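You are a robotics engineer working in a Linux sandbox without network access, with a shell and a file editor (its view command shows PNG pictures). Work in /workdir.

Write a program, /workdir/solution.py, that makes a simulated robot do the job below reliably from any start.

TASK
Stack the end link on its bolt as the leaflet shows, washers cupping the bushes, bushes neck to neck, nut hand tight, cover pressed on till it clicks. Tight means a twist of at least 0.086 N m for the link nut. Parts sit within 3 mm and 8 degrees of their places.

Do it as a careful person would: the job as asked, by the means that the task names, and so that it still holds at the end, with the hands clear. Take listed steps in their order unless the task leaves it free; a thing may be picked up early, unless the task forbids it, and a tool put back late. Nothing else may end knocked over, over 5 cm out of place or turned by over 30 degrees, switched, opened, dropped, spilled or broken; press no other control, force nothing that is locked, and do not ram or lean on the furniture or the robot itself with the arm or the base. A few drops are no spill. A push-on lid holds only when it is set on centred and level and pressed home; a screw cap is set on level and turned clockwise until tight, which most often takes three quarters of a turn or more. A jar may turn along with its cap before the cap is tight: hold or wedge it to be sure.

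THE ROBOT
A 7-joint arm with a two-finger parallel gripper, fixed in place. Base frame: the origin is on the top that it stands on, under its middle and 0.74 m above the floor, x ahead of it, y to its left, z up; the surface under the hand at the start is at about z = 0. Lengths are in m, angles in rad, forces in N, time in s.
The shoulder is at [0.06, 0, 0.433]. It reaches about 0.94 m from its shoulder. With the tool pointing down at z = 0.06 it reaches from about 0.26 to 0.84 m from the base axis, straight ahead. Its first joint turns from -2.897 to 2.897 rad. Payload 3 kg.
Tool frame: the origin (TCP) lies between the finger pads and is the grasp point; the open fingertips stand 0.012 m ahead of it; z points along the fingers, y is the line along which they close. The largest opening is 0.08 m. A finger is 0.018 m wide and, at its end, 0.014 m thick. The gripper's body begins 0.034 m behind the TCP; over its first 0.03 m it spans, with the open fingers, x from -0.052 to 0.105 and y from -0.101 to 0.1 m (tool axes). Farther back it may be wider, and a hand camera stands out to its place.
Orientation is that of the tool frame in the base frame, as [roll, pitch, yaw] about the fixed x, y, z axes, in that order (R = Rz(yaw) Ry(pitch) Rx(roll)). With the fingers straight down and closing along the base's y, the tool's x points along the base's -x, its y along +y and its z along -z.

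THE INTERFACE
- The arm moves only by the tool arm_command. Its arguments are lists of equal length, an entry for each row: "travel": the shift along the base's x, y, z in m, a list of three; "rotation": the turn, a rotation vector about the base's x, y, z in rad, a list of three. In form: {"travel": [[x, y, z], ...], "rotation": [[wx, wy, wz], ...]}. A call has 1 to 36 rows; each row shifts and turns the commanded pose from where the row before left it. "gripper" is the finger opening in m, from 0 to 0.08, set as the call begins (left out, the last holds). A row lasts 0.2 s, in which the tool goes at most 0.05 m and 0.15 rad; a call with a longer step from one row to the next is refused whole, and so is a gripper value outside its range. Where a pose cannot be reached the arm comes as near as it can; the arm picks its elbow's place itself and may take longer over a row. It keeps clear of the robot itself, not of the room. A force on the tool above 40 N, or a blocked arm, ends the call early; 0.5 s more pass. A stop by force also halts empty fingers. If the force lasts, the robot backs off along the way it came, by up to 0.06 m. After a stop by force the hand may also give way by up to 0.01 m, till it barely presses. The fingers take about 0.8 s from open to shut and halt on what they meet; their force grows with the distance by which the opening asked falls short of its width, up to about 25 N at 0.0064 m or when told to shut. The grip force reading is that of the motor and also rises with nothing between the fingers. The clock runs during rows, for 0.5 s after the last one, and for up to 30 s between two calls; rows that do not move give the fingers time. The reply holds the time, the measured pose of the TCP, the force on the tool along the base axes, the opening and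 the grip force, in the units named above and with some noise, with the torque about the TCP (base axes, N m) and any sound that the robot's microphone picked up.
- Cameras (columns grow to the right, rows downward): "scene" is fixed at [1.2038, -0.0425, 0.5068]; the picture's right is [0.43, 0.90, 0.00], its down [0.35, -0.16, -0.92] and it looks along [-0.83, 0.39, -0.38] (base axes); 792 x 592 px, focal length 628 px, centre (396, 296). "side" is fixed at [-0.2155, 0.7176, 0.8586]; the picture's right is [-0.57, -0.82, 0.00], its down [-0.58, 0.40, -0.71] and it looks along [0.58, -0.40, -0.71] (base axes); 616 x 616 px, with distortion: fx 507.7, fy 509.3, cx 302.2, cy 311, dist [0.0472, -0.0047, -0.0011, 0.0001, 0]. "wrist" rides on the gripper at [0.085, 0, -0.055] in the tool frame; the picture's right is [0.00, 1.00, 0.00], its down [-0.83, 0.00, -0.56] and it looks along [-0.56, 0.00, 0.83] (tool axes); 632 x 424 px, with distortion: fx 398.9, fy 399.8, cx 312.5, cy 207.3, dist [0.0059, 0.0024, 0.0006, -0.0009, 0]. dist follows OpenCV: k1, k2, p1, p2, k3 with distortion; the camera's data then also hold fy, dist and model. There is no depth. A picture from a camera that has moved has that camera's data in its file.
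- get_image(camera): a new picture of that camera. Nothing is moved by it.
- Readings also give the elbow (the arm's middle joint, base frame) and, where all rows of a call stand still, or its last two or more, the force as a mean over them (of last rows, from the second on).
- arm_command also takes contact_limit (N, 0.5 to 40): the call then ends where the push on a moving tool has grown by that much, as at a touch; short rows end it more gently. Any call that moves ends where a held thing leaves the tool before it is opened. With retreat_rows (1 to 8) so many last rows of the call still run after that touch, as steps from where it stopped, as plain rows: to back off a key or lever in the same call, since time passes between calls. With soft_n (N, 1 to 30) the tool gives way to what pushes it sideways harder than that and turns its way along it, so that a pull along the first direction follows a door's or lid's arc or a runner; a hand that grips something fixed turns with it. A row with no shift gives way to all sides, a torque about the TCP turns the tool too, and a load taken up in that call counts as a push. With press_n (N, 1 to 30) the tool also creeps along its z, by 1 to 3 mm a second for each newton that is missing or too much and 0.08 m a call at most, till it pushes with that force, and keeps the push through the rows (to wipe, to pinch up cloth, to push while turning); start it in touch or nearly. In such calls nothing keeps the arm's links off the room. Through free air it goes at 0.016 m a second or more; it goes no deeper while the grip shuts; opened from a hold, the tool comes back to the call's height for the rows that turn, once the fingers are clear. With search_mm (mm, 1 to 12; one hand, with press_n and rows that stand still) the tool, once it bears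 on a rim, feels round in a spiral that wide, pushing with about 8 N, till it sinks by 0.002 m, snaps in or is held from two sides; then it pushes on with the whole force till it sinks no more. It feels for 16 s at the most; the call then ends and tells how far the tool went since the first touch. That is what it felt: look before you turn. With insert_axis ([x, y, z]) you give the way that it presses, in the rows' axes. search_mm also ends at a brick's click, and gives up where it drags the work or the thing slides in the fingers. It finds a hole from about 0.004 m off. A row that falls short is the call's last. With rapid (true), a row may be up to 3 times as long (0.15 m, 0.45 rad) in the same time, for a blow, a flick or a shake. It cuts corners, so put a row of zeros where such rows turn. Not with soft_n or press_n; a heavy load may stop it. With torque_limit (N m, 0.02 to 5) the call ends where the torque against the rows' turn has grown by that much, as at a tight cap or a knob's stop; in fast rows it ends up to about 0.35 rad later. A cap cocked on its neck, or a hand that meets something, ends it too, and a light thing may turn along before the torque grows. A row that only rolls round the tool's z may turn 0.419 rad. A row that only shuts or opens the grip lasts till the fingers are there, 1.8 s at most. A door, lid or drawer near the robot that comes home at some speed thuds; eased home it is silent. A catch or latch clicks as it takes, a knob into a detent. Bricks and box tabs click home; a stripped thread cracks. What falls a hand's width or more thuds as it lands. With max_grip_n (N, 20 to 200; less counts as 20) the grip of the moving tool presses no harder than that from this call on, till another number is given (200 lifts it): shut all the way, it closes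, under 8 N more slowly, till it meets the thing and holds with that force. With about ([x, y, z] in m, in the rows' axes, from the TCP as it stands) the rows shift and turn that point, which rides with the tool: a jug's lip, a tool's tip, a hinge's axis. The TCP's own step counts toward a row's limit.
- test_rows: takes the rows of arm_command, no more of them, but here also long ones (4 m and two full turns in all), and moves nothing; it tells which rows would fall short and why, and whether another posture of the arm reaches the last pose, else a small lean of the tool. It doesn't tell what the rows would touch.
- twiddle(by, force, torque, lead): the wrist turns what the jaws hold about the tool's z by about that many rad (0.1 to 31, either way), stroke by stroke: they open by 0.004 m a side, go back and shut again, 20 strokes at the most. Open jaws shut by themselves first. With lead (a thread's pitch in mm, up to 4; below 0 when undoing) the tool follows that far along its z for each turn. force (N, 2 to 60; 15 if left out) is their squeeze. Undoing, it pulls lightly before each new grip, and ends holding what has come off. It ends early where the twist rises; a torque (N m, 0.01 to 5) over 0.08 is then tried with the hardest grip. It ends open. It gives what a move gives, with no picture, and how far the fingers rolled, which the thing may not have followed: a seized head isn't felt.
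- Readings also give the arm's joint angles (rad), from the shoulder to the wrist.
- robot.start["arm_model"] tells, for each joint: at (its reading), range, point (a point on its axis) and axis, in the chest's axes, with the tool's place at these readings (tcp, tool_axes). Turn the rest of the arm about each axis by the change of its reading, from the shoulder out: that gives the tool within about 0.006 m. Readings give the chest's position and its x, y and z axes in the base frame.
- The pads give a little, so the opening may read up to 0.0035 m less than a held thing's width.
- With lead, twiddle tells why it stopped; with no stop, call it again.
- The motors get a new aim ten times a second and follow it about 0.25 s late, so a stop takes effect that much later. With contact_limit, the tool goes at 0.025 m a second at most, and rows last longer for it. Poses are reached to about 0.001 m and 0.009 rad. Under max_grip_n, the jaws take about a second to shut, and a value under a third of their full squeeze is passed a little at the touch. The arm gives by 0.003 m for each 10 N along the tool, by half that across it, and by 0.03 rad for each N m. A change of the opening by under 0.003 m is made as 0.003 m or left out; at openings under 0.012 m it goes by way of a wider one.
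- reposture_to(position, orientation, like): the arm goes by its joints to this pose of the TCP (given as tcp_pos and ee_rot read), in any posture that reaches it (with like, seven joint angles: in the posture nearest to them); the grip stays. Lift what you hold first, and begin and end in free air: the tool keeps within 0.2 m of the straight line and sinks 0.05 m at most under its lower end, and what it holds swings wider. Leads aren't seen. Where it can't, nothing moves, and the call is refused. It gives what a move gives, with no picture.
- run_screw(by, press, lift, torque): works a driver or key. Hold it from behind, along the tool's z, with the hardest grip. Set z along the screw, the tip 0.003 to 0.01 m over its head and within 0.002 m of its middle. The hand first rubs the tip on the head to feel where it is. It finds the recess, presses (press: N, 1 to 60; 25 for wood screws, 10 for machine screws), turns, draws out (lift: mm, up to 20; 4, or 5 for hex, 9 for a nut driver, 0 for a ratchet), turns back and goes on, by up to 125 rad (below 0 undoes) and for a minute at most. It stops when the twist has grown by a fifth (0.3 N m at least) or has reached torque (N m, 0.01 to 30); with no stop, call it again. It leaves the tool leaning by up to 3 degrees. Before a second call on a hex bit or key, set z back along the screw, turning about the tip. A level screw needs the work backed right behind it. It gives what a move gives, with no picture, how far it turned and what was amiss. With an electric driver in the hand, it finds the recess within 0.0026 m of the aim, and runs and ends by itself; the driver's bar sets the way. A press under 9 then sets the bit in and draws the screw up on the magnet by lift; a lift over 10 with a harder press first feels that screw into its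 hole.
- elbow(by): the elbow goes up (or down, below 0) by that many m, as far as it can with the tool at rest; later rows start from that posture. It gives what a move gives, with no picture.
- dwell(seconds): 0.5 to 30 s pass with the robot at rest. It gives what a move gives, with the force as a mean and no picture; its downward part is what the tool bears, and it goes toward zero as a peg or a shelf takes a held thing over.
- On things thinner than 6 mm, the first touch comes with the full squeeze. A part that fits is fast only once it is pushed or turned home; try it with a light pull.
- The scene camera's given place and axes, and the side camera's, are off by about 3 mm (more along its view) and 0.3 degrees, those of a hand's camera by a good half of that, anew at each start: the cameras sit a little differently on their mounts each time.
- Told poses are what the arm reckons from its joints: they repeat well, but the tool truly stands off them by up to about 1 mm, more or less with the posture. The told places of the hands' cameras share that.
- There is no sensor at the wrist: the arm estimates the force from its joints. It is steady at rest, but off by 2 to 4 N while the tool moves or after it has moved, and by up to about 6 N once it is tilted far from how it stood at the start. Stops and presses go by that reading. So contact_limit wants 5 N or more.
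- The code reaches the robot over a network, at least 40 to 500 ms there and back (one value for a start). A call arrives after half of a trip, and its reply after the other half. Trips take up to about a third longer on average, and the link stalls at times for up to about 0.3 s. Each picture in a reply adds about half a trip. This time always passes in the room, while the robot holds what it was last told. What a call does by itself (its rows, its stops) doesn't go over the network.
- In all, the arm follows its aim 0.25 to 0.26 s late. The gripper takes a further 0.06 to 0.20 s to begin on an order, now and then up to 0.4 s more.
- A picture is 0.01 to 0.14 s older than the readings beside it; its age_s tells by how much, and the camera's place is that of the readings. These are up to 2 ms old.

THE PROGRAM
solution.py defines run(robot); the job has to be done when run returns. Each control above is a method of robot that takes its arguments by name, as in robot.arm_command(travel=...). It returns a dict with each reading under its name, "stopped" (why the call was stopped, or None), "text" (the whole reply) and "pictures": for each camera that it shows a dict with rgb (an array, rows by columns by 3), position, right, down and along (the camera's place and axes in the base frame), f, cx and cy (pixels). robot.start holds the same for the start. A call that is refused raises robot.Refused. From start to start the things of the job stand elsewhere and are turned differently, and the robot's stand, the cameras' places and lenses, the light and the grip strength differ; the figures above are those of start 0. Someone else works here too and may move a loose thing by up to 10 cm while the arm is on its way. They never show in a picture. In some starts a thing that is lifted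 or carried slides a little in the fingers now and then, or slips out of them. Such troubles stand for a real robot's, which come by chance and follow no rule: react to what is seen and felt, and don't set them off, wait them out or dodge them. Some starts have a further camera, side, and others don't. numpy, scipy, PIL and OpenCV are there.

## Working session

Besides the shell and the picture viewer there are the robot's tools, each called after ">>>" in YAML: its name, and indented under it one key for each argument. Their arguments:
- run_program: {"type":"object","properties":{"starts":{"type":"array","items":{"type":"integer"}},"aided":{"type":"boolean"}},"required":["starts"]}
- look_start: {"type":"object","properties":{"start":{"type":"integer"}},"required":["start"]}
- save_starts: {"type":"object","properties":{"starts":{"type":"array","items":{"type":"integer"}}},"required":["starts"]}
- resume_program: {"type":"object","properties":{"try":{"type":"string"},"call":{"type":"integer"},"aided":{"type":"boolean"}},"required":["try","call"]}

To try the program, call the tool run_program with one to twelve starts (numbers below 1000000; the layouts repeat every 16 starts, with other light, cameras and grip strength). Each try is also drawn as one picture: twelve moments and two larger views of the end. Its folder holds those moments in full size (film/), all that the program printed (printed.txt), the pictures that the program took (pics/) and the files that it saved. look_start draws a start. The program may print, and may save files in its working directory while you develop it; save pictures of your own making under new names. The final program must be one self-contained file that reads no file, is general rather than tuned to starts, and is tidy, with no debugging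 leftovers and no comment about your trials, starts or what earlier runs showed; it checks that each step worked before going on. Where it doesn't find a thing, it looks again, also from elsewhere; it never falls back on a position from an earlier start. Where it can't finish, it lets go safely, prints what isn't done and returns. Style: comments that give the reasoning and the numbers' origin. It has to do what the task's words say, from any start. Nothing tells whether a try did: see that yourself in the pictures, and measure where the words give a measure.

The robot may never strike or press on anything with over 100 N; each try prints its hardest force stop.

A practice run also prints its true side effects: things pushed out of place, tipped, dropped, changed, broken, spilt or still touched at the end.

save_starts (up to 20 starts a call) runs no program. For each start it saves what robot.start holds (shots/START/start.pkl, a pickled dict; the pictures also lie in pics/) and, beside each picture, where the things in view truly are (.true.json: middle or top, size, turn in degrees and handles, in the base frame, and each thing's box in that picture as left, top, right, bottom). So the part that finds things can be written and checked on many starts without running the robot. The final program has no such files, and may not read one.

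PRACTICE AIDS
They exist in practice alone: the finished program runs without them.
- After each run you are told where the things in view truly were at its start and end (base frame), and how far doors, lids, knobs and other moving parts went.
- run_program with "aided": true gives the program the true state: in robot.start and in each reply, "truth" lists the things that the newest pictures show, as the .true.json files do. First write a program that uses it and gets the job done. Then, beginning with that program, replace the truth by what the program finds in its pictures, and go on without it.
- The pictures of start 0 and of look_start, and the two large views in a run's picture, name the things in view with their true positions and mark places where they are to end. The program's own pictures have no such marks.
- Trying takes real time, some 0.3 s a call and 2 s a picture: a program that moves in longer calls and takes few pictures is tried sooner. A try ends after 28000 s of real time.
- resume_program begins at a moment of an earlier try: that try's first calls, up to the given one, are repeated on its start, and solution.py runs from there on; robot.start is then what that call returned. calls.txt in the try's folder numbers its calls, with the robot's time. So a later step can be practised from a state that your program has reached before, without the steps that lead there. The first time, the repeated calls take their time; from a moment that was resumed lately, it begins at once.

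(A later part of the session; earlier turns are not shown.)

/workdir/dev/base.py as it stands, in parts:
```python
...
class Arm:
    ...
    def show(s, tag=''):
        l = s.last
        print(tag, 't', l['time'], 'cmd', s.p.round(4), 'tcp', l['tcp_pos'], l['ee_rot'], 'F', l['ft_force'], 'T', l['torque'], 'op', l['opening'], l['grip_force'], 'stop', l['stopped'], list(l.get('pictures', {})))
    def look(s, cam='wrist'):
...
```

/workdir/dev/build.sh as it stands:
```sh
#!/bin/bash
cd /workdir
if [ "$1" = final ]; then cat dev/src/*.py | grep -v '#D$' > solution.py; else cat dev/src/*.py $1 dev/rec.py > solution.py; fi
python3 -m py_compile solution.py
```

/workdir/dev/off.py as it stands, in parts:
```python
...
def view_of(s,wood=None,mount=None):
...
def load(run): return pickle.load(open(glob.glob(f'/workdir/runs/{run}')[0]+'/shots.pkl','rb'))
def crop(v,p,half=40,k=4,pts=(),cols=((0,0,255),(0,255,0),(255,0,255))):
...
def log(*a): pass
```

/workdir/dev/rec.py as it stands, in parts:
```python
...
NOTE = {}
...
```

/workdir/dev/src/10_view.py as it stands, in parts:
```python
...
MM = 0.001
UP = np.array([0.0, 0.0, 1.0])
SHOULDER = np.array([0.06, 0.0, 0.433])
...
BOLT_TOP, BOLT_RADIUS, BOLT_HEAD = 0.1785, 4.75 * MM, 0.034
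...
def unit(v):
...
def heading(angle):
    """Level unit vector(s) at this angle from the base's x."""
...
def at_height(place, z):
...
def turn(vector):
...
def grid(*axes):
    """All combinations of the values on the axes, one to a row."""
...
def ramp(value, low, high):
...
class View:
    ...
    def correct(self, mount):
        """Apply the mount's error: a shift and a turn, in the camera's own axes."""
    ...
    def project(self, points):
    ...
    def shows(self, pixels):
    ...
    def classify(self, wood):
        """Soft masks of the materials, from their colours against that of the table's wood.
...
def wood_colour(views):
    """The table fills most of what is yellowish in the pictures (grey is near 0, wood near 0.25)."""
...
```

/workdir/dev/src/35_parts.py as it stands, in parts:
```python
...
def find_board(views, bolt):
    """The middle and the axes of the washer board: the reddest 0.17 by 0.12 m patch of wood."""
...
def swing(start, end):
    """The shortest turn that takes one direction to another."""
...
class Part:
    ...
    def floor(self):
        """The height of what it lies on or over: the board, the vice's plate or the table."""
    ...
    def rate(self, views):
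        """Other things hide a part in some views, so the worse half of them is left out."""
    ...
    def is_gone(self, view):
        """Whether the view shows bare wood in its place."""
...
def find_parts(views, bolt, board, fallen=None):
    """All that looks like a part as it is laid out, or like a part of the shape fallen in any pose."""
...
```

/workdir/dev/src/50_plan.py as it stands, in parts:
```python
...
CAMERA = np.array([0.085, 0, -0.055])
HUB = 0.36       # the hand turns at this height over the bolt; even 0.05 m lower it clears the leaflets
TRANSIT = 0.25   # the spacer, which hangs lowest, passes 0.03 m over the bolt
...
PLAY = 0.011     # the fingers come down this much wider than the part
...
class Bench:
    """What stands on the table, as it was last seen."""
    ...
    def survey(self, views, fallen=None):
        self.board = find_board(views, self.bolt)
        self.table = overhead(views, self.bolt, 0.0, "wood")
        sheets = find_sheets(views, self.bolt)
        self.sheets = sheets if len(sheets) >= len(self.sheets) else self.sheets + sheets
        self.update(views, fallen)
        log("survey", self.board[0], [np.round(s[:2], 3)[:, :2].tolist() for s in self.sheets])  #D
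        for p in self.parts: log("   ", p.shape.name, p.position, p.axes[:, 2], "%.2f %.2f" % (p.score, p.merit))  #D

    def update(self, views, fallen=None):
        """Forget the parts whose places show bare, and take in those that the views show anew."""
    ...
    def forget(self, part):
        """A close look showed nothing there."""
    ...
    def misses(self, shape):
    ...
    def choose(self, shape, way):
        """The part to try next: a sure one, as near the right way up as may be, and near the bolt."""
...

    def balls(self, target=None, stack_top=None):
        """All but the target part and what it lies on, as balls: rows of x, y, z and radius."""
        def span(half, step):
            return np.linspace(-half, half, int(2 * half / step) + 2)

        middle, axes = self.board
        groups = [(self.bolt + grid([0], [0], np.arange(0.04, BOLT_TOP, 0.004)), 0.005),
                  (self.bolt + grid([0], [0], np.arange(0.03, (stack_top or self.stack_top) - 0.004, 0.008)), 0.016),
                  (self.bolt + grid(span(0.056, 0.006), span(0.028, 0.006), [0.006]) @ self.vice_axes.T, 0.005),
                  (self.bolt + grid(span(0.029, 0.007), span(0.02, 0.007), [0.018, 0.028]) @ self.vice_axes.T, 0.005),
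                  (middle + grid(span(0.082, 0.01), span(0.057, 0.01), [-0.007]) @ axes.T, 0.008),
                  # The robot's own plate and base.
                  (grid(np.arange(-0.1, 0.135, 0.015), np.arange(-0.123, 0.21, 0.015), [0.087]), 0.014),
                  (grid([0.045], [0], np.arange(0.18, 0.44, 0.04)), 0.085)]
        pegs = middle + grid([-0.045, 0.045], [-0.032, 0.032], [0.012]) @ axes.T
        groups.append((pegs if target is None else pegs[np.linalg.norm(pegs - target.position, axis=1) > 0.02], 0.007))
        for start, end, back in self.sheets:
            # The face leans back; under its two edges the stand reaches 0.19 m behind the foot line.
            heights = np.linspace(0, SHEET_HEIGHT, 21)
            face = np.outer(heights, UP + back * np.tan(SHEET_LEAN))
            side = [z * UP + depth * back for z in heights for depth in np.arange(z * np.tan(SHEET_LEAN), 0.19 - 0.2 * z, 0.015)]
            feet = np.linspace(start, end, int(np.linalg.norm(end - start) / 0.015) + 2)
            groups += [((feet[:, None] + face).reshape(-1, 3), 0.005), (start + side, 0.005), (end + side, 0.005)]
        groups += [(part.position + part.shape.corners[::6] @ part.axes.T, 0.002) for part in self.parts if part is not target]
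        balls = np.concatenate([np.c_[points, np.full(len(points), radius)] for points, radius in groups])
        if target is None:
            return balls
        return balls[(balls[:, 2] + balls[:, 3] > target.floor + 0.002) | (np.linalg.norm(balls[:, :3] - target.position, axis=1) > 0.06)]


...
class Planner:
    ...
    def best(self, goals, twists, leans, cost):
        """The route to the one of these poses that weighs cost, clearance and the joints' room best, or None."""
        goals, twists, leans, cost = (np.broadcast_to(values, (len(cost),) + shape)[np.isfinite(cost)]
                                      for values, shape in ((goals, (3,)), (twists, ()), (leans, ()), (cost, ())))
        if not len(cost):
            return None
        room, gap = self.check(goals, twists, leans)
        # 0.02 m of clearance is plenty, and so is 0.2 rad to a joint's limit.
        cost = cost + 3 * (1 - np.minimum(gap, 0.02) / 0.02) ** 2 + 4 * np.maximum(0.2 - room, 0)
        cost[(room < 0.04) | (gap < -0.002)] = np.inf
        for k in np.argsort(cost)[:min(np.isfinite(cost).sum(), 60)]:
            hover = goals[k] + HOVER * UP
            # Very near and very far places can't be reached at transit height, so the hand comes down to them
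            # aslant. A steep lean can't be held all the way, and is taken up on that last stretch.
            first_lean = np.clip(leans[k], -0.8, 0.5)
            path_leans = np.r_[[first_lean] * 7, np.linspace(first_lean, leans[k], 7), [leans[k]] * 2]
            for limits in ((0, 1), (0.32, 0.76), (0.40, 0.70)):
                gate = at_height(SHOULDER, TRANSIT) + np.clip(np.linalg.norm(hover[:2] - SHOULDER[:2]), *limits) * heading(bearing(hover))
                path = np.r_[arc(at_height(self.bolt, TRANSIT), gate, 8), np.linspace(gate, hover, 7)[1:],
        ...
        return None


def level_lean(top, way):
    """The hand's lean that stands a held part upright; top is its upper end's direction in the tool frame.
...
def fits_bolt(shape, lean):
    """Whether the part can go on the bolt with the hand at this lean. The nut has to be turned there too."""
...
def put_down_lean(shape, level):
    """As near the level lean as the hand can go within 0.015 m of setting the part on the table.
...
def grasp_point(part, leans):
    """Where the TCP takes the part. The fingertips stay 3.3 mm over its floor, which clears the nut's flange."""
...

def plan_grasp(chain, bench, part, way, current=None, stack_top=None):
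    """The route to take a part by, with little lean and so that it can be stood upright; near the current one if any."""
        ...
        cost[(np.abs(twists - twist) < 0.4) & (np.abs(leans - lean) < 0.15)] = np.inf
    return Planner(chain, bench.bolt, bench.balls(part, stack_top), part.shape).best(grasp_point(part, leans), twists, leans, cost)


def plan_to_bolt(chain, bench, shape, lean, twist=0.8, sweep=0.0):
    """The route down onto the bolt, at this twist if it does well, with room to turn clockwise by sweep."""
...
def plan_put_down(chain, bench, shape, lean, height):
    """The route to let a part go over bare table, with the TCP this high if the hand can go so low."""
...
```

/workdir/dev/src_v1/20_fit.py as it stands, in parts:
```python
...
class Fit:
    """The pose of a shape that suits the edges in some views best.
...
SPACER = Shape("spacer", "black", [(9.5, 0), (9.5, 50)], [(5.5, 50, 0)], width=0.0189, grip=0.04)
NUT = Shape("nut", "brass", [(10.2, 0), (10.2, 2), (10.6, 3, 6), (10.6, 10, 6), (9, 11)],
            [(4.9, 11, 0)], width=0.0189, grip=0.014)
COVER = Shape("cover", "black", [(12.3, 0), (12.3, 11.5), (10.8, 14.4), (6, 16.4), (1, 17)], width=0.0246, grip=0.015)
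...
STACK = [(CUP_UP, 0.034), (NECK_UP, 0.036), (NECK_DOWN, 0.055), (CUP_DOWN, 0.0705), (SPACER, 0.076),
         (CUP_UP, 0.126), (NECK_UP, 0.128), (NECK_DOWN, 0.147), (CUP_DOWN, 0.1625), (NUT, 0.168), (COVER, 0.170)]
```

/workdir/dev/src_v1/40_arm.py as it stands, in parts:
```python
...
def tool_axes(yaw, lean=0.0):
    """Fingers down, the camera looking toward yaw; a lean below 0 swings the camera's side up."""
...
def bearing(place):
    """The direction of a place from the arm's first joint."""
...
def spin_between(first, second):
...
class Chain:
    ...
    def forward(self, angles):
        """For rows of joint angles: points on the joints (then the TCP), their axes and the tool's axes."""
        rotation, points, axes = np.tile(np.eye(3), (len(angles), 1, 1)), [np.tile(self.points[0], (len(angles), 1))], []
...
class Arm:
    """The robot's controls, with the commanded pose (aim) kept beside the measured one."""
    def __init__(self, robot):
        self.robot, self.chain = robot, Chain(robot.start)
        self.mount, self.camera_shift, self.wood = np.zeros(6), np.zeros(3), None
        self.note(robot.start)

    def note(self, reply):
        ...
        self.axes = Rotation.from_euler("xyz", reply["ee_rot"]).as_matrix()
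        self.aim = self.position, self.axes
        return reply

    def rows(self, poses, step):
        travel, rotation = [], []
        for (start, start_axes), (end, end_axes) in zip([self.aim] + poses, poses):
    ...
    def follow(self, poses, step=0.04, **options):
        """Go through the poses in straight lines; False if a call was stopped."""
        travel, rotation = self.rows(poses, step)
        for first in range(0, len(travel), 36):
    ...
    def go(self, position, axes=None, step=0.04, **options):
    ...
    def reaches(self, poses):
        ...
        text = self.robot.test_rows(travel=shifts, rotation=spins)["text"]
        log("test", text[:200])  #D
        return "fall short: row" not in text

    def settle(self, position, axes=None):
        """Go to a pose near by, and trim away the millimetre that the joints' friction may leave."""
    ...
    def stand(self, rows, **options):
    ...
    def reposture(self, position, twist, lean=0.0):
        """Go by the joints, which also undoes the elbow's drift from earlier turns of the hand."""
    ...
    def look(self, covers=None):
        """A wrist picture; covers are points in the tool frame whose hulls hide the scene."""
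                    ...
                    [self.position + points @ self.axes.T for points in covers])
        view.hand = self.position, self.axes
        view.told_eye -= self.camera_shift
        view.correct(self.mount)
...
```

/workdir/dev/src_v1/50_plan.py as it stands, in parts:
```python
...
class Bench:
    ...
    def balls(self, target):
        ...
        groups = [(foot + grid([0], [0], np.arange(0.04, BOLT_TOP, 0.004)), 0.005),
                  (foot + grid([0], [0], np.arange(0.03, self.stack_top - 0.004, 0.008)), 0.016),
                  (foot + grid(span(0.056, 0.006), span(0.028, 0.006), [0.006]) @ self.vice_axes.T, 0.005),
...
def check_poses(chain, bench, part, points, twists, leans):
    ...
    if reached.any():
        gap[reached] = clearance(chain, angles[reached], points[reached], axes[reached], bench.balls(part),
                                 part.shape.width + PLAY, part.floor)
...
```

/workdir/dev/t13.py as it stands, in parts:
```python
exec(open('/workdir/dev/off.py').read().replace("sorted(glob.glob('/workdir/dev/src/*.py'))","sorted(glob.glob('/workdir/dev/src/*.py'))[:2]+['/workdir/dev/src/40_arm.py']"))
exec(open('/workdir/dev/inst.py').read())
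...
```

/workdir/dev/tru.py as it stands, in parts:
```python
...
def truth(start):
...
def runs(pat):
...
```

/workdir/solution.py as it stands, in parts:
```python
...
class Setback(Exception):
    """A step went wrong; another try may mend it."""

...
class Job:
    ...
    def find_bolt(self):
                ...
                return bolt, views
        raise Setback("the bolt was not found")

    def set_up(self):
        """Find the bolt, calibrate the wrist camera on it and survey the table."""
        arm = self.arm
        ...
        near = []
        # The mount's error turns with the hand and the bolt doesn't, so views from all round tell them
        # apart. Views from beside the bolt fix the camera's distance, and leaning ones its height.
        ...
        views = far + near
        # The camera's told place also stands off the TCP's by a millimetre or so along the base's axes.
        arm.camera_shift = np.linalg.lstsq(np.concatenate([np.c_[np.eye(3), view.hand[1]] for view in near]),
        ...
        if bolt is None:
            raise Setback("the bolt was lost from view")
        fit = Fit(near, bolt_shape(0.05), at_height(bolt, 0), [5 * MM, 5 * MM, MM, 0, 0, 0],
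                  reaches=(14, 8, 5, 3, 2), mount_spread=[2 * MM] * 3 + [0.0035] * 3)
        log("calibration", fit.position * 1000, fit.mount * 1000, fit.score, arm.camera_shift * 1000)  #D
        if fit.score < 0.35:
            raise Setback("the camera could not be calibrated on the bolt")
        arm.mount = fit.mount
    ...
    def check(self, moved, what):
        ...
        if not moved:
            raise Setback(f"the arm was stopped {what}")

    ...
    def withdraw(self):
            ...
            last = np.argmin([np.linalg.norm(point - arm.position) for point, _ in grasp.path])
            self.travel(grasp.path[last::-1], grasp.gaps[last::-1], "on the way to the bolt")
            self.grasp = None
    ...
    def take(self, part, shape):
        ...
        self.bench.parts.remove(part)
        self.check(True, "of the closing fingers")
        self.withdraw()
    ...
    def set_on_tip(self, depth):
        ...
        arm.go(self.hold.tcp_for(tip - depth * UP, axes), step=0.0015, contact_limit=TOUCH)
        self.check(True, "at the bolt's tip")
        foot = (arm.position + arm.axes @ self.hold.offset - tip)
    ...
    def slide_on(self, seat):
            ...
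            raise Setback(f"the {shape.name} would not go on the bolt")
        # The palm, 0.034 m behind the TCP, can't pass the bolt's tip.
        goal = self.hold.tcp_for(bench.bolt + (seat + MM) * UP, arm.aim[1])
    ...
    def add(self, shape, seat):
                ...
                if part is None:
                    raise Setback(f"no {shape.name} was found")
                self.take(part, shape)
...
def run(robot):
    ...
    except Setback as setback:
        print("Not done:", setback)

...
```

```bash
cd /workdir; python3 - <<'E'
p='/workdir/dev/src/50_plan.py'; s=open(p).read()
s=s.replace("def balls(self, target=None, stack_top=None):","def balls(self, target=None):").replace("(stack_top or self.stack_top) - 0.004","self.stack_top - 0.004")
s=s.replace("current=None, stack_top=None):","current=None):").replace("bench.balls(part, stack_top)","bench.balls(part)")
s=s.replace("""        # 0.02 m of clearance is plenty, and so is 0.2 rad to a joint's limit.
        cost = cost + 3 * (1 - np.minimum(gap, 0.02) / 0.02) ** 2 + 4 * np.maximum(0.2 - room, 0)
""","""        # 0.02 m of clearance is plenty, and so is 0.2 rad to a joint's limit; under 4 mm the hand may brush.
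        cost = cost + 3 * (1 - ramp(gap, 0, 0.02)) ** 2 - ramp(gap, -0.002, 0.004) - 0.8 * ramp(room, 0, 0.2)
""")
open(p,'w').write(s)

p='/workdir/dev/src/40_arm.py'; s=open(p).read()
s=s.replace("""        self.mount, self.camera_shift, self.wood = np.zeros(6), np.zeros(3), None
""","""        self.mount, self.camera_shift, self.wood, self.heard = np.zeros(6), np.zeros(3), None, ""
""")
s=s.replace("""        self.aim = self.position, self.axes
        return reply
""","""        self.aim = self.position, self.axes
        self.heard += str(reply.get("heard") or "")
        if reply.get("heard") or reply.get("stopped"): log("reply", reply["time"], self.position * 1000, reply.get("heard"), str(reply.get("stopped"))[:110], reply["ft_force"], self.opening)  #D
        return reply
""")
s=s.replace("""        log("test", text[:200])  #D
""","""        if "fall short: row" in text: log("test", text[:300])  #D
""")
s=s.replace('''        """Go through the poses in straight lines; False if a call was stopped."""
''','''        """Go through the poses in straight lines; False if a call was stopped."""
''')
s=s.replace("""        view.hand = self.position, self.axes
""","""        view.hand = self.position, self.axes
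""")
open(p,'w').write(s)
E
cat > dev/src/60_job.py <<'E'


# ---------------------------------------------------------------- the job

ALL_ROUND = (-1.8, -0.9, 0.0, 0.9, 1.8, 2.7, 3.5)   # twists that show everything about the hand
TOUCH = 6.0      # N; the force reading wanders by up to 4 N
PITCH = 1.5      # mm, the bolt's thread
TORQUE = 0.15    # N m; well over the 0.086 that counts as tight, as the arm only estimates it
NUT_GRIP = 0.0153   # the TCP over the nut's foot: the fingertips, 0.012 m ahead, just clear its flange


class Setback(Exception):
    """A step went wrong; another try may mend it."""


class Hold:
    """A part in the fingers: its middle and its axes in the tool frame, and which way its axis is to point."""

    def __init__(self, part, way, arm):
        self.shape = part.shape
        self.offset, axes = (part.position - arm.position) @ arm.axes * [1, 0, 1], arm.axes.T @ part.axes
        # The pads centre it and lay its axis along them.
        self.axes = swing(axes[:, 2], unit(axes[:, 2] * [1, 0, 1])) @ axes
        self.way = way or np.sign(tool_axes(0.0, level_lean(self.axes[:, 2], 0))[2] @ self.axes[:, 2])

    @property
    def top(self):
        return self.way * self.axes[:, 2]

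    @property
    def level(self):
        return level_lean(self.top, 1)

    @property
    def foot(self):
        return self.offset - self.top * self.shape.height / 2

    def measure(self, view):
        """Find it in this picture, as it may have slid along the pads or turned between them."""
        tcp, tool = view.hand

        def fit(position, axes, reaches):
            return Fit([view], self.shape, position, [1.5 * MM, 0.4 * MM, 1.5 * MM, 0, 0.05, 0.1 * (self.shape is NUT)],
                       axes, frame=tool, pivot=tcp, reaches=reaches)

        spins = (0, 0.35, 0.7) if self.shape is NUT else (0,)
        stayed = [fit(tcp + tool @ self.offset, tool @ self.axes @ turn(spin * UP), (3, 3, 2, 2)) for spin in spins]
        slid = [fit(tcp + tool @ (turn([0, angle, 0]) @ self.offset + [x, 0, z]), tool @ turn([0, angle, 0]) @ self.axes, (8, 5, 3))
                for x, z, angle in grid(MM * np.array([-4, 0, 4]), MM * np.array([-6, -2, 2, 6, 10]), [-0.3, -0.15, 0, 0.15, 0.3])]
        slid = [fit(rough.position, rough.axes, (3, 3, 2, 2)) for rough in sorted(slid, key=lambda rough: -rough.merit)[:3]]
        best = max(stayed + slid, key=lambda found: found.merit + 0.1 * (found in stayed))
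        log("hold", self.offset * 1000, "change", ((best.position - tcp) @ tool - self.offset) * 1000, spin_between(self.axes, tool.T @ best.axes), "%.2f %.2f stayed %.2f" % (best.score, best.merit, stayed[0].merit))  #D
        self.offset, self.axes = (best.position - tcp) @ tool, tool.T @ best.axes


class Job:
    def __init__(self, robot):
        self.arm, self.bench = Arm(robot), None
        self.route, self.hold = None, None   # the route that the hand is out on, and what it holds
        self.last_seen = None                # where the part in work was before it went missing
        self.at_bolt = False                 # whether that part may be on the bolt

    # ---- looking round

    def sweep(self, position):
        views = []
        for twist in ALL_ROUND[::1 if self.arm.reply["joint angles"][6] > -0.8 else -1]:
            try:
                self.arm.reposture(position, twist)
            except self.arm.robot.Refused:
                continue
            views.append(self.arm.look())
        return views

    def find_bolt(self):
        arm, views = self.arm, []
        for place in [arm.position] + [at_height(SHOULDER, 0.42) + 0.45 * heading(angle) for angle in (0.0, 1.0, -1.0)]:
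            views = views[-7:] + self.sweep(place)
            arm.wood = wood_colour(views)
            for view in views:
                view.classify(arm.wood)
            bolt = find_bolt(views)
            if bolt is not None:
                return bolt, views
        raise Setback("the bolt was not found")

    def set_up(self):
        """Find the bolt, calibrate the wrist camera on it and survey the table."""
        arm = self.arm
        bolt, far = self.find_bolt()
        near = []
        # The mount's error turns with the hand and the bolt doesn't, so views from all round tell them
        # apart. Views from beside the bolt fix the camera's distance, and leaning ones its height.
        for k, twist in enumerate(ALL_ROUND[::-1]):
            arm.reposture(at_height(bolt, HUB), twist)
            near.append(arm.look())
            axes = tool_axes(bearing(bolt) + twist, -0.5 * (k % 2))
            arm.go(at_height(bolt, 0.23) + (0.04 if k % 4 < 2 else -0.04) * axes[:, 1], axes)
            near.append(arm.look())
            arm.go(at_height(bolt, HUB))
        views = far[-7:] + near
        # The camera's told place also stands off the TCP's by a millimetre or so along the base's axes.
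        arm.camera_shift = np.linalg.lstsq(np.concatenate([np.c_[np.eye(3), view.hand[1]] for view in near]),
                                           np.concatenate([view.told_eye - view.hand[0] for view in near]), rcond=None)[0][:3]
        for view in views:
            view.told_eye -= arm.camera_shift
        bolt = find_bolt(near)
        if bolt is None:
            raise Setback("the bolt was lost from view")
        fit = Fit(near, BOLT, at_height(bolt, BOLT_TOP / 2), [5 * MM, 5 * MM, MM, 0, 0, 0],
                  reaches=(14, 8, 5, 3, 2), mount_spread=[2 * MM] * 3 + [0.0035] * 3)
        log("calibration", fit.position * 1000, fit.mount * 1000, fit.score, arm.camera_shift * 1000)  #D
        if fit.score < 0.35:
            raise Setback("the camera could not be calibrated on the bolt")
        arm.mount = fit.mount
        for view in views:
            view.correct(arm.mount)
        self.bench = Bench(views, at_height(fit.position, 0))

    def look_for(self, shape):
        """Survey again from over the bolt, then from round about, till no part of this shape is missing."""
        bench = self.bench
        self.rise()
        middle = self.sweep(at_height(bench.bolt, HUB))
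        bench.survey(middle, shape)
        around = [bench.bolt + 0.17 * heading(bearing(bench.bolt) + angle) for angle in (0.0, np.pi / 2, -np.pi / 2, np.pi)]
        for place in around if self.last_seen is None else [self.last_seen] + around:
            if not bench.misses(shape):
                break
            reach = np.clip(np.linalg.norm(place[:2] - SHOULDER[:2]), 0.33, 0.66)   # what the arm has at this height
            bench.survey(middle + self.sweep(at_height(SHOULDER, HUB) + reach * heading(bearing(place))), shape)

    # ---- moving

    def check(self, moved, what):
        """Raise if the part that should be held is gone, or if a move was stopped."""
        arm, hold = self.arm, self.hold
        # The nut reads up to 4 mm wider across its corners or its flange.
        if hold and not -3 * MM < arm.opening - hold.shape.width < 4.5 * MM:
            self.hold, self.last_seen = None, arm.position
            arm.stand(2, gripper=hold.shape.width + PLAY)
            raise Setback(f"the {hold.shape.name} slipped out {what}")
        if not moved:
            raise Setback(f"the arm was stopped {what}")

    def move(self, poses, what, **options):
        """Follow the poses. The force reading may end a call for nothing, so a first stop isn't final."""
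        arm = self.arm
        if not arm.follow(poses, **options):
            self.check(True, what)
            nearest = np.argmin([np.linalg.norm(point - arm.position) for point, _ in poses])
            self.check(arm.follow(poses[nearest:], step=0.004, contact_limit=8), what)
        self.check(True, what)

    def travel(self, poses, gaps, what):
        """Briskly where the way is clear by 0.015 m, else slowly and stopping at a touch."""
        tight = np.minimum(gaps, np.r_[gaps[0], gaps[:-1]]) < 0.015
        for stretch in np.split(np.arange(len(poses)), np.nonzero(np.diff(tight))[0] + 1):
            self.move([poses[k] for k in stretch], what, **(dict(step=0.005, contact_limit=8) if tight[stretch[0]] else {}))

    def set_out(self, route, what, **options):
        """Go along a route to over its goal."""
        arm = self.arm
        self.withdraw()
        if np.linalg.norm(spin_between(arm.aim[1], route.poses[0][1])) > 0.1:
            self.rise()
            arm.reposture(at_height(self.bench.bolt, HUB + 0.05 * abs(route.first_lean)), route.twist, route.first_lean)
            self.check(True, what)
        if not arm.reaches(route.poses + [(route.goal, route.axes)]):
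            raise Setback(f"the arm would fall short {what}")
        self.move(route.poses[:1], what, **options)
        self.route = route
        self.travel(route.poses[1:], route.gaps[1:], what)

    def withdraw(self):
        """Straight up, and back along the route to over the bolt."""
        arm, route = self.arm, self.route
        if route:
            hover = route.poses[-1][0]
            if arm.position[2] < hover[2] - 0.005:
                self.move([(at_height(arm.aim[0], hover[2]), arm.aim[1])], "going up", step=0.005, contact_limit=15)
            last = np.argmin([np.linalg.norm(point - arm.position) for point, _ in route.poses])
            self.travel(route.poses[last::-1], route.gaps[last::-1], "on the way to the bolt")
            self.route = None

    def rise(self):
        self.withdraw()
        self.move([(at_height(self.arm.aim[0], HUB), self.arm.aim[1])], "over the bolt")

    def let_go(self):
        self.check(True, "before it was let go")
        self.arm.stand(2, gripper=self.hold.shape.width + PLAY)
        self.hold = None

    # ---- taking a part

    def inspect(self, part, views):
        """Measure the part with one more picture."""
        bench = self.bench
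        views.append(self.arm.look())
        if len(views) == 1:
            bench.update(views)   # someone may have moved this part, or put another one next to it
        before = part.position  #D
        if len(views) < 3:
            part.measure(views, 3 * MM, (16, 8, 4, 3, 2), None if part.upright else [part.axes] + ANY_WAY)
        else:
            part.measure(views, 2 * MM, (4, 3, 2), None if part.upright else [part.axes])
        part.rate(views[:2])   # in the last picture the fingers hide the wood round it
        log("look", len(views), part.shape.name, part.position * 1000, (part.position - before) * 1000, part.axes[:, 2], "%.2f %.2f" % (part.score, part.merit))  #D
        if part not in bench.parts or part.trust < 0.9 or part.is_gone(views[-1]):
            bench.forget(part)
            raise Setback(f"no {part.shape.name} is where one was seen")

    def take(self, part, way):
        """Come down round the part, measuring it on the way, and grip it."""
        arm, bench, name, views = self.arm, self.bench, part.shape.name, []
        self.last_seen, route = part.position, plan_grasp(arm.chain, bench, part, way)
        if route is None:
            bench.forget(part)
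            raise Setback(f"the {name} can't be reached")
        log("plan", name, way, part.position, "twist %.1f lean %.2f gap %.0f" % (route.twist, route.lean, route.gap * 1000), (route.gaps * 1000).round()[-7:], arm.reply["time"])  #D
        part.bad_routes.append((route.twist, route.lean))   # till it has proved good
        self.set_out(route, f"on the way to the {name}", gripper=part.shape.width + PLAY)
        self.inspect(part, views)
        self.move([(grasp_point(part, route.lean) + 0.05 * UP, route.axes)], f"over the {name}", step=0.005, contact_limit=8)
        self.inspect(part, views)
        part.inspected = True
        part.bad_routes.pop()

        # Now its pose is sure, and the plan is made again.
        if part.top(way)[2] < -0.5 and bench.choose(part.shape, way) is not part:
            raise Setback(f"this {name} lies upside down")
        route = plan_grasp(arm.chain, bench, part, way, current=route)
        if route: log("replan twist %.1f lean %.2f gap %.0f" % (route.twist, route.lean, route.gap * 1000))  #D
        if route is None or route.lean != self.route.lean or abs(route.twist - self.route.twist) > 0.55:
            raise Setback(f"the {name} has to be taken another way")
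        self.route = route
        part.bad_routes.append((route.twist, route.lean))
        self.move([(route.goal + 0.05 * UP, route.axes), (route.goal, route.axes)], f"going down to the {name}", step=0.005, contact_limit=TOUCH)
        self.inspect(part, views)
        arm.settle(grasp_point(part, route.lean))
        if part.position[2] + part.shape.grip * part.axes[2, 2] < part.floor + 0.0055:
            # A washer that lies flat is lower than the fingertips, so they feel for its floor.
            arm.go(arm.aim[0] - 0.006 * UP, step=0.0005, contact_limit=5)
        self.hold = Hold(part, way, arm)
        arm.stand(2, gripper=0.0)
        log("gripped", arm.opening, arm.reply["grip_force"], self.hold.offset * 1000, "level %.2f" % self.hold.level, arm.reply["ft_force"])  #D
        arm.look(covers=[])  #D
        bench.parts.remove(part)
        self.check(True, "of the closing fingers")
        self.withdraw()

    def put_down(self):
        """Set the held part on bare table, turned toward the right way up as far as the hand can."""
        arm, hold = self.arm, self.hold
        for lean in put_down_lean(hold.shape, hold.level) * np.array([1, 0.9, 0.7, 0]):
            under = -np.min((hold.offset + hold.shape.corners @ hold.axes.T) @ tool_axes(0.0, lean)[2])
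            route = plan_put_down(arm.chain, self.bench, hold.shape, lean, under)
            if route:
                log("put down", route.goal, "twist %.1f lean %.2f level %.2f gap %.0f" % (route.twist, lean, hold.level, route.gap * 1000))  #D
                self.set_out(route, "on the way to put it down")
                arm.go(route.goal, step=0.005, contact_limit=TOUCH)
                self.let_go()
                arm.look()  #D
                self.last_seen = route.goal
                return
        raise Setback(f"there is no room to put the {hold.shape.name} down")

    # ---- putting it on the bolt

    def carry_to_bolt(self):
        """Bring the held part over the bolt, upright; False if it can't be held so."""
        arm, hold = self.arm, self.hold
        twist = (np.arctan2(arm.axes[0, 1], arm.axes[1, 1]) + bearing(arm.position)) * -1
        route = fits_bolt(hold.shape, hold.level) and plan_to_bolt(
            arm.chain, self.bench, hold.shape, hold.level, (twist + 2.3) % (2 * np.pi) - 2.3, np.pi * (hold.shape is NUT))
        if route:
            self.at_bolt = True
            self.set_out(route, "over the bolt")
        return bool(route)

    def set_on_tip(self, depth, enough):
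        """Lower the held part's foot by depth past the bolt's tip; it has to get at least enough past it."""
        arm, hold, tip = self.arm, self.hold, at_height(self.bench.bolt, BOLT_TOP)

        def pose(foot):
            axes = swing(arm.aim[1] @ hold.top, UP) @ arm.aim[1]
            return foot - axes @ hold.foot, axes

        # The bores leave 0.7 mm of play, about as much as the measures err; if it stops, aim a little aside.
        for aside in 1.2 * MM * np.r_[np.zeros((2, 3)), heading(np.arange(0, 12, 2) * np.pi / 5)[:5]]:
            self.move([pose(tip + 0.025 * UP)], "over the bolt", step=0.02)
            hold.measure(arm.look(covers=[]))
            arm.settle(*pose(tip + aside + 0.004 * UP))
            arm.look(covers=[])  #D
            arm.go(*pose(tip + aside - depth * UP), step=0.0015, contact_limit=8)
            self.check(True, "at the bolt's tip")
            foot = arm.position + arm.axes @ hold.foot
            log("tip", (foot - tip) * 1000, arm.reply["ft_force"])  #D
            if foot[2] < BOLT_TOP - enough:
                return foot[2]
        raise Setback(f"the {hold.shape.name} would not go on the bolt")

    def slide_on(self, seat):
        """Thread a washer, bush or spacer on the bolt, and let it slide down to its seat."""
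        arm = self.arm
        self.set_on_tip(0.013, 0.0075)
        goal = at_height(self.bench.bolt, seat + MM) - arm.aim[1] @ self.hold.foot
        # The palm, 0.034 m behind the TCP, can't pass the bolt's tip; a leaning finger's root could meet the stack.
        arm.go(at_height(goal, max(goal[2], BOLT_TOP - 0.026)), step=0.004, contact_limit=TOUCH)
        self.let_go()

    def start_nut(self, seat):
        """Set the nut on the thread, and make the first half turn without letting go."""
        arm, hold = self.arm, self.hold
        # It comes to rest on the thread's start, 1.5 mm under the tip.
        height = self.set_on_tip(0.005, 0.5 * MM)
        poses = [(at_height(self.bench.bolt, height - MM - PITCH * MM * angle / (2 * np.pi)) - turn(-angle * UP) @ arm.aim[1] @ hold.foot,
                  turn(-angle * UP) @ arm.aim[1]) for angle in np.arange(0, np.pi, 0.13)]
        arm.follow(poses)
        self.let_go()
        self.route = None
        self.move([(at_height(arm.aim[0], TRANSIT), arm.aim[1])], "over the bolt", step=0.02)

    def set_cover(self, seat):
        """Lower the cover over the nut till it rests, 1.2 mm over its seat."""
        self.arm.heard = ""
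        self.set_on_tip(BOLT_TOP - seat, 0.004)
        self.let_go()

    def find_on_bolt(self, shape, way, seat):
        """From over the bolt, with the hand upright: the height of this part's foot on it, or None."""
        arm, bolt = self.arm, self.bench.bolt
        route = plan_to_bolt(arm.chain, self.bench, shape, 0.0, self.route.twist if self.route else 0.8)
        if route is None:
            raise Setback("the hand has no room at the bolt")
        self.set_out(route, "over the bolt")
        views = []
        # A view from farther back sees the stack more from its side, which tells heights better.
        for back in (0.05, 0.0):
            self.move([(at_height(bolt, TRANSIT - 0.02) + back * route.axes[:, 0], route.axes)], "over the bolt", contact_limit=8)
            views.append(arm.look())
        heights = np.arange(seat, BOLT_TOP + 0.002, 0.003) + shape.height / 2
        ways = [turn(spin * UP) @ (FLIP if way < 0 else np.eye(3)) for spin in ((0, 0.35, 0.7) if shape is NUT else (0,))]
        fits = [Fit(views, shape, at_height(bolt, z), [0.5 * MM, 0.5 * MM, 1.5 * MM, 0, 0, 0.2 * (shape is NUT)], axes, reaches=(5, 3, 2))
                for z in heights for axes in ways]
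        fit = max(fits, key=lambda fit: fit.merit)
        foot = fit.position[2] - shape.height / 2
        log("on bolt", shape.name, "%.1f" % ((foot - seat) * 1000), (fit.position - bolt)[:2] * 1000, "%.2f %.2f" % (fit.score, fit.merit), "first %.2f %.2f" % (fits[0].score, fits[0].merit))  #D
        return foot

    def tighten(self, seat, foot):
        """Run the nut down till the twist rises with the nut on its seat."""
        arm = self.arm
        # A call makes about three turns, and the nut needs six or seven.
        for _ in range(6):
            arm.settle(at_height(self.bench.bolt, foot + NUT_GRIP))
            reply = arm.note(arm.robot.twiddle(by=20, force=15, torque=TORQUE, lead=PITCH))
            log("twiddle", reply["text"][:130], reply["text"][-330:])  #D
            foot = self.find_on_bolt(NUT, 1, seat)
            if "twist" in str(reply["stopped"]) and foot < seat + 2.5 * MM:
                return
        raise Setback("the nut would not get tight")

    def press_home(self, seat, foot):
        """Press the cover with the shut fingertips, harder each time, till it clicks."""
        arm = self.arm
        touch = at_height(self.bench.bolt, seat + COVER.height + 0.012)
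        arm.stand(2, gripper=0.0)
        arm.settle(touch + 0.006 * UP)
        # The arm gives 0.003 m for each 10 N, and it stops itself at 40 N.
        for force in (12, 18, 24, 30, 36, 40):
            if "snap" not in arm.heard:
                arm.go(touch - 0.0003 * force * UP, step=0.001)
                log("press", force, arm.position[2], arm.reply["ft_force"])  #D
        arm.go(touch + 0.02 * UP, step=0.01)
        if "snap" not in arm.heard:
            raise Setback("the cover would not click")

    def add(self, shape, way, seat):
        """Get one part onto the stack, whatever happens to it on the way."""
        bench, self.at_bolt = self.bench, False
        for _ in range(14):
            NOTE.update(shape=shape.name, seat=seat)  #D
            try:
                if self.hold:
                    self.put_down()
                if self.at_bolt:
                    foot = self.find_on_bolt(shape, way, seat)
                    if foot is not None:
                        if shape in (NUT, COVER):
                            (self.tighten if shape is NUT else self.press_home)(seat, foot)
                        bench.wanted.remove(shape)
                        bench.stack_top = seat + shape.height
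                        return
                    self.at_bolt = False
                if bench.misses(shape):
                    self.look_for(shape)
                part = bench.choose(shape, way)
                if part is None:
                    raise Setback(f"no {shape.name} was found")
                self.take(part, way)
                if self.carry_to_bolt():
                    {NUT: self.start_nut, COVER: self.set_cover}.get(shape, self.slide_on)(seat)
            except (Setback, self.arm.robot.Refused) as setback:
                log("SETBACK", setback, self.arm.reply["time"])  #D
                reason = setback
        raise Setback(reason)


def run(robot):
    job = Job(robot)
    try:
        job.set_up()
        for step in STACK:
            job.add(*step)
        job.rise()
        job.arm.look()  #D
    except Setback as setback:
        print("Not done:", setback)
E
dev/build.sh && cat > dev/t18.py <<'E'
exec(open('/workdir/dev/off.py').read())
for st,S in runs('011_*'):
    print(st,[(i,s['tag'],s['note'].get('shape')) for i,s in enumerate(S) if s['tag'] in('slide_on','look_for','sweep')][7:])
S=load('011_start55'); V=[view_of(s) for s in S[25:]]; print([(s['tag'],s['tcp'].round(2)) for s in S[25:34]])
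E
python3 dev/t18.py | cut -c1-1500; cat runs/011_start55/log.txt | sed -n 14,40p | cut -c1-250
```

```text
48 [(27, 'slide_on', 'washer, cup up'), (34, 'slide_on', 'bush, neck up'), (41, 'sweep', 'bush, neck down'), (42, 'sweep', 'bush, neck down'), (43, 'sweep', 'bush, neck down'), (44, 'sweep', 'bush, neck down'), (45, 'sweep', 'bush, neck down'), (46, 'sweep', 'bush, neck down'), (47, 'sweep', 'bush, neck down'), (56, 'slide_on', 'bush, neck down'), (63, 'slide_on', 'washer, cup down'), (70, 'slide_on', 'spacer'), (77, 'slide_on', 'washer, cup up'), (84, 'slide_on', 'bush, neck up'), (87, 'sweep', 'bush, neck down'), (88, 'sweep', 'bush, neck down'), (89, 'sweep', 'bush, neck down'), (90, 'sweep', 'bush, neck down'), (91, 'sweep', 'bush, neck down'), (92, 'sweep', 'bush, neck down'), (93, 'sweep', 'bush, neck down'), (96, 'sweep', 'bush, neck down'), (97, 'sweep', 'bush, neck down'), (98, 'sweep', 'bush, neck down'), (99, 'sweep', 'bush, neck down'), (100, 'sweep', 'bush, neck down'), (101, 'sweep', 'bush, neck down'), (102, 'sweep', 'bush, neck down'), (105, 'sweep', 'bush, neck down'), (106, 'sweep', 'bush, neck down'), (107, 'sweep', 'bush, neck down'), (108, 'sweep', 'bush, neck down'), (109, 'sweep', 'bush, neck down'), (110, 'sweep', 'bush, neck down'), (111, 'sweep', 'bush, neck down'), (114, 'sweep', 'bush, neck down'), (115, 'sweep', 'bush, neck down'), (116, 'sweep', 'bush, neck down'), (117, 'sweep', 'bush, neck down'), (118, 'sweep', 'bush, neck down'), (119, 'sweep', 'bush, neck down'), (120, 'sweep', 'bush, neck down'), (123, 'sweep', 'bush, neck down'), (124, 'sw
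51 [(27, 'slide_on', 'washer, cup up'), (34, 'slide_on', 'bush, neck up'), (41, 'slide_on', 'bush, neck down'), (48, 'slide_on', 'washer, cup down'), (49, 'sweep', 'spacer'), (50, 'sweep', 'spacer'), (51, 'sweep', 'spacer'), (52, 'sweep', 'spacer'), (53, 'sweep', 'spacer'), (54, 'sweep', 'spacer'), (55, 'sweep', 'spacer'), (56, 'sweep', 'spacer'), (57, 'sweep', 'spacer'), (58, 'sweep', 'spacer'), (59, 'sweep', 'spacer'), (60, 'sweep', 'spacer'), (61, 'sweep', 'spacer'), (62, 'sweep', 'spacer'), (63, 'sweep', 'spacer'), (64, 'sweep', 'spacer'), (65, 'sweep', 'spacer'), (66, 'sweep', 'spacer'), (67, 'sweep', 'spacer'), (68, 'sweep', 'spacer'), (69, 'sweep', 'spacer'), (70, 'sweep', 'spacer'), (71, 'sweep', 'spacer'), (72, 'sweep', 'spacer'), (73, 'sweep', 'spacer'), (74, 'sweep', 'spacer'), (75, 'sweep', 'spacer'), (76, 'sweep', 'spacer'), (77, 'sweep', 'spacer'), (78, 'sweep', 'spacer'), (79, 'sweep', 'spacer'), (80, 'sweep', 'spacer'), (81, 'sweep', 'spacer'), (82, 'sweep', 'spacer'), (83, 'sweep', 'spacer'), (84, 'sweep', 'spacer'), (85, 'sweep', 'spacer'), (86, 'sweep', 'spacer'), (87, 'sweep', 'spacer'), (88, 'sweep', 'spacer'), (89, 'sweep', 'spacer'), (90, 'sweep', 'spacer'), (91, 'sweep', 'spacer'), (92, 'sweep', 'spacer'), (93, 'sweep', 'spacer'), (94, 'sweep', 'spacer'), (95, 'sweep', 'spacer'), (96, 'sweep', 'spacer'), (97, 'sweep', 'spacer'), (98, 'sweep', 'spacer'), (99, 'sweep', 'spacer'), (100, 'sweep', 'spacer'), (101, 'sweep', 'spacer'), (102, 'sweep', 'spacer'
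53 [(27, 'slide_on', 'washer, cup up'), (36, 'slide_on', 'bush, neck up'), (43, 'sweep', 'bush, neck down'), (44, 'sweep', 'bush, neck down'), (45, 'sweep', 'bush, neck down'), (46, 'sweep', 'bush, neck down'), (47, 'sweep', 'bush, neck down'), (48, 'sweep', 'bush, neck down'), (49, 'sweep', 'bush, neck down'), (56, 'sweep', 'bush, neck down'), (57, 'sweep', 'bush, neck down'), (58, 'sweep', 'bush, neck down'), (59, 'sweep', 'bush, neck down'), (60, 'sweep', 'bush, neck down'), (61, 'sweep', 'bush, neck down'), (62, 'sweep', 'bush, neck down'), (69, 'slide_on', 'bush, neck down'), (78, 'slide_on', 'washer, cup down'), (85, 'slide_on', 'spacer'), (94, 'slide_on', 'washer, cup up'), (101, 'slide_on', 'bush, neck up'), (104, 'sweep', 'bush, neck down'), (105, 'sweep', 'bush, neck down'), (106, 'sweep', 'bush, neck down'), (107, 'sweep', 'bush, neck down'), (108, 'sweep', 'bush, neck down'), (109, 'sweep', 'bush, neck down'), (110, 'sweep', 'bush, neck down'), (113, 'sweep', 'bush, neck down'), (114, 'sweep', 'bush, neck down'), (115, 'sweep', 'bush, neck down'), (116, 'sweep', 'bush, neck down'), (117, 'sweep', 'bush, neck down'), (118, 'sweep', 'bush, neck down'), (119, 'sweep', 'bush, neck down'), (122, 'sweep', 'bush, neck down'), (123, 'sweep', 'bush, neck down'), (124, 'sweep', 'bush, neck down'), (125, 'sweep', 'bush, neck down'), (126, 'sweep', 'bush, neck down'), (127, 'sweep', 'bush, neck down'), (128, 'sweep', 'bush, neck down'), (131, 'sweep', 'bush, neck down'), (132
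55 [(31, 'slide_on', 'washer, cup up'), (38, 'slide_on', 'bush, neck up'), (45, 'slide_on', 'bush, neck down'), (55, 'slide_on', 'washer, cup down'), (62, 'slide_on', 'spacer'), (66, 'sweep', 'washer, cup up'), (67, 'sweep', 'washer, cup up'), (68, 'sweep', 'washer, cup up'), (69, 'sweep', 'washer, cup up'), (70, 'sweep', 'washer, cup up'), (71, 'sweep', 'washer, cup up'), (72, 'sweep', 'washer, cup up'), (76, 'sweep', 'washer, cup up'), (77, 'sweep', 'washer, cup up'), (78, 'sweep', 'washer, cup up'), (79, 'sweep', 'washer, cup up'), (80, 'sweep', 'washer, cup up'), (81, 'sweep', 'washer, cup up'), (82, 'sweep', 'washer, cup up'), (86, 'sweep', 'washer, cup up'), (87, 'sweep', 'washer, cup up'), (88, 'sweep', 'washer, cup up'), (89, 'sweep', 'washer, cup up'), (90, 'sweep', 'washer, cup up'), (91, 'sweep', 'washer, cup up'), (92, 'sweep', 'washer, cup up')]
[('approach', array([0.62, 0.28, 0.12])), ('take', array([0.62, 0.28, 0.08])), ('take', array([0.62, 0.28, 0.04])), ('take', array([0.62, 0.28, 0.03])), ('measure_hold', array([0.45, 0.04, 0.2 ])), ('set_on_tip', array([0.45, 0.04, 0.19])), ('slide_on', array([0.45, 0.04, 0.23])), ('approach', array([0.36, 0.13, 0.1 ])), ('take', array([0.36, 0.13, 0.06]))]
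[21] plan washer, cup up [0.594 0.173 0.028] twist 1.2 lean 0.0 [156. 142. 131. 122. 115.  95.  76.  23.]
[21] test every row is in reach
[22] hover washer, cup up [-0.32 -0.64  2.81] 0.84 0.87 1.0
[23] down 0.04 washer, cup up [593.36 172.42  30.71] [-0.003  0.097 -0.21 ] 0.75 0.42
[24] down 0.0 washer, cup up [593.35 172.4   30.69] [-0.005 -0.02  -0.021] 0.70 0.28
[24] gripped 0.0302 35.4 [-0.14  0.    4.51] [0.4, -1.0, -0.1]
[25] stopped on the way to the bolt time: 102.0 | tcp_pos: [0.593, 0.1722, 0.219] | ee_rot: [3.14, -0.002, -1.628] | ft_force: [0.0, -1.5, -1.7] | torque: [0.24, -0.02, -0.24] | opening: 0.0 | grip_force: 27.4 | joint angles: [0.215, 0.367, 0.096, 2.
[25] lost time: 102.0 | tcp_pos: [0.593, 0.1722, 0.219] | ee_rot: [3.14, -0.002, -1.628] | ft_force: [0.0, -1.5, -1.7] | torque: [0.24, -0.02, -0.24] | opening: 0.0 | grip_force: 27.4 | joint angles: [0.215, 0.367, 0.096, 2.185, -0.065, 0.595, -1.155
[25] SETBACK the washer, cup up slipped out on the way to the bolt 102.0
[25] plan washer, cup up [0.622 0.28  0.027] twist 1.0 lean 0.0 [198. 177. 156. 135. 115.  95.  75.  21.]
[25] test every row is in reach
[26] hover washer, cup up [-0.85 -1.12  3.83] 0.89 0.70 1.0
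[27] down 0.04 washer, cup up [621.54 278.78  31.35] [-0.053 -0.419  0.837] 0.77 1.24
[28] down 0.0 washer, cup up [621.55 279.14  30.78] [ 0.007  0.36  -0.571] 0.70 0.41
[28] gripped 0.0302 35.2 [-0.36  0.    2.72] [-0.6, -2.5, 2.4]
[30] hold [-0.18 -0.08  4.1 ] change [ 0.18 -0.08  1.38] [ 0.    -0.023 -0.   ] 0.62 -0.06 0.0302
[30] over [0.116 0.139 0.577]
[31] tip [ -0.59   0.34 -11.92] None [-0.2, -1.1, 0.5]
[31] slid [452.1  42.2 152.8] None [-0.9, -1.6, -0.8]
[31] let go thud
[32] stack washer, cup up 0.0394 0.0335
[32] plan bush, neck up [ 0.359  0.128 -0.002] twist 1.1 lean 0.0 [72. 71. 71. 61. 52. 43. 43. 24.]
[32] test every row is in reach
[33] hover bush, neck down [ 0.09 -0.97  3.08] 0.70 0.14 0.9993861
[34] down 0.04 bush, neck up [359.35 127.57  -0.38] [ 0.03  0.6  -1.54] 0.66 0.05
[35] down 0.0 bush, neck up [359.3  127.04   0.49] [-0.043 -0.533  0.864] 0.58 0.04
[35] gripped 0.029 34.9 [ 0.29  0.   13.61] [-0.5, -1.5, 0.2]
```

```bash
cd /workdir; cat > dev/t18.py <<'E'
exec(open('/workdir/dev/off.py').read())
S=load('011_start55'); V=[view_of(s) for s in S[66:73]]; b=np.array([.4513,.0412,0])
for sh in (WASHER,BUSH,NUT,COVER,SPACER):
    t=time.time(); P=find_parts(V,b,find_board(V,b),sh); print(sh.name,'%.0fs'%(time.time()-t))
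    for p in P:
        if p.shape is sh: print('  ',p.position,p.axes[:,2],'%.2f %.2f'%(p.score,p.merit))
def onbolt(views,bolt,shape,way,seat):
    heights = np.arange(seat, BOLT_TOP + 0.002, 0.003) + shape.height / 2
    ways = [turn(spin * UP) @ (FLIP if way < 0 else np.eye(3)) for spin in ((0, 0.35, 0.7) if shape is NUT else (0,))]
    fits = [Fit(views, shape, at_height(bolt, z), [0.5 * MM, 0.5 * MM, 1.5 * MM, 0, 0, 0.2 * (shape is NUT)], axes, reaches=(5, 3, 2)) for z in heights for axes in ways]
    f=max(fits,key=lambda f:f.merit); return '%s %.1f (%.2f %.2f)'%(shape.name[0],(f.position[2]-shape.height/2-seat)*1000,f.score,f.merit)
for st in (48,51,53,55):
    S=load(f'011_start{st}'); b=at_height(find_bolt([view_of(s,S[21]['wood'],S[21]['mount']) for s in S[7:21]]),0)
    k=0;o=[]
    for s in S:
        if s['tag']=='slide_on':
            v=[view_of(s)]; o.append(onbolt(v,b,*STACK[k])+' no:'+onbolt(v,b,*STACK[k+1])); k+=1
    print(st,' | '.join(o))
E
time python3 dev/t18.py | cut -c1-1500
```

```text
washer 27s
   [0.583 0.191 0.021] [-0.143  0.426  0.893] 1.00 2.13
   [0.664 0.232 0.026] [ 0.  0. -1.] 0.94 1.55
   [ 0.462 -0.27   0.015] [ 0.596 -0.308 -0.741] 0.43 0.41
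bush 7s
   [ 0.271 -0.135  0.005] [ 0.  0. -1.] 1.00 2.17
   [ 0.274 -0.056  0.005] [0. 0. 1.] 0.95 1.83
nut 7s
   [ 0.24  -0.189  0.005] [ 0.378  0.267 -0.886] 0.87 1.63
cover 21s
   [0.44  0.093 0.004] [0. 0. 1.] 0.85 1.91
   [0.501 0.063 0.005] [0. 0. 1.] 0.60 0.75
   [ 0.432 -0.008  0.003] [0. 0. 1.] 0.44 1.06
   [0.403 0.02  0.004] [-0.204 -0.018 -0.979] 0.43 0.87
   [0.473 0.092 0.004] [-0.595  0.474  0.649] 0.46 0.60
   [ 0.068 -0.147  0.016] [-0.903 -0.425 -0.068] 0.49 0.33
   [ 0.05  -0.154  0.004] [0. 0. 1.] 0.44 0.14
spacer 7s
48 w -1.6 (0.84 1.83) no:b 126.0 (0.16 0.70) | b -1.3 (0.81 1.59) no:b 117.8 (0.14 0.33) | b -2.0 (0.69 1.59) no:w 0.5 (0.31 0.71) | w -0.3 (0.80 1.66) no:s 26.1 (0.09 0.73) | s -2.6 (0.68 1.58) no:w 48.0 (0.13 0.62) | w -0.4 (0.74 1.73) no:b 0.9 (0.20 0.64) | b -1.8 (0.71 1.54) no:b 9.2 (0.24 0.42)
51 w 3.1 (0.76 1.78) no:b -0.6 (0.40 0.86) | b 4.3 (0.63 1.53) no:b -1.3 (0.41 0.53) | b 2.3 (0.75 1.53) no:w -2.1 (0.49 0.99) | w 1.8 (0.67 1.90) no:s 29.2 (0.09 0.39)
53 w -0.5 (0.84 1.77) no:b -1.9 (0.34 0.68) | b 1.0 (0.76 1.66) no:b -1.9 (0.25 0.27) | b 1.0 (0.56 1.43) no:w 4.2 (0.26 0.61) | w 1.3 (0.76 1.56) no:s 27.4 (0.05 0.47) | s -1.1 (0.65 1.49) no:w 49.4 (0.14 0.40) | w 0.0 (0.74 1.74) no:b 5.4 (0.14 0.56) | b -0.3 (0.83 2.01) no:b 33.5 (0.12 0.45) | b 0.3 (0.81 1.52) no:w 1.0 (0.28 0.52) | w -0.3 (0.67 1.37) no:n 9.3 (0.17 0.51)
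55 w 1.3 (0.86 1.97) no:b -1.4 (0.46 1.02) | b 2.7 (0.78 1.64) no:b -1.8 (0.38 0.54) | b 2.5 (0.65 1.50) no:w -1.9 (0.53 1.02) | w -0.4 (0.82 1.80) no:s 90.3 (0.12 0.76) | s 0.6 (0.52 1.48) no:w 2.8 (0.12 0.57)
real	1m42.900s
user	1m42.570s
sys	0m0.470s
```

```bash
cd /workdir; cat > dev/t19.py <<'E'
exec(open('/workdir/dev/off.py').read())
S=load('011_start55'); V=[view_of(s,S[21]['wood'],S[21]['mount']) for s in S[:21]+S[66:93]]
print([t for t in truth(55) if t['name']=='link nut'])
rows=[]
for p in (np.array([.243,-.186,.005]),np.array([.583,.191,.023])):
    ims=[crop(v,p,22,4) for v in sorted(V[:21] if p[0]<.3 else V[21:],key=lambda v:np.linalg.norm(v.eye-p)) if v.shows(v.project(p))][:7]
    rows.append(np.hstack(ims+[ims[0]*0]*(7-len(ims))))
cv2.imwrite('dev/o.png',np.vstack(rows))
E
time python3 dev/t19.py | cut -c1-1500
```

```text
[{'name': 'link nut', 'centre': [0.237, -0.191, 0.006], 'size': [0.021, 0.02, 0.011], 'yaw': 112.0, 'tilt': 0, 'foot_top_z': [0.0, 0.011], 'box': [490, 382, 501, 392]}]
real	0m1.816s
user	0m1.430s
sys	0m0.571s
```

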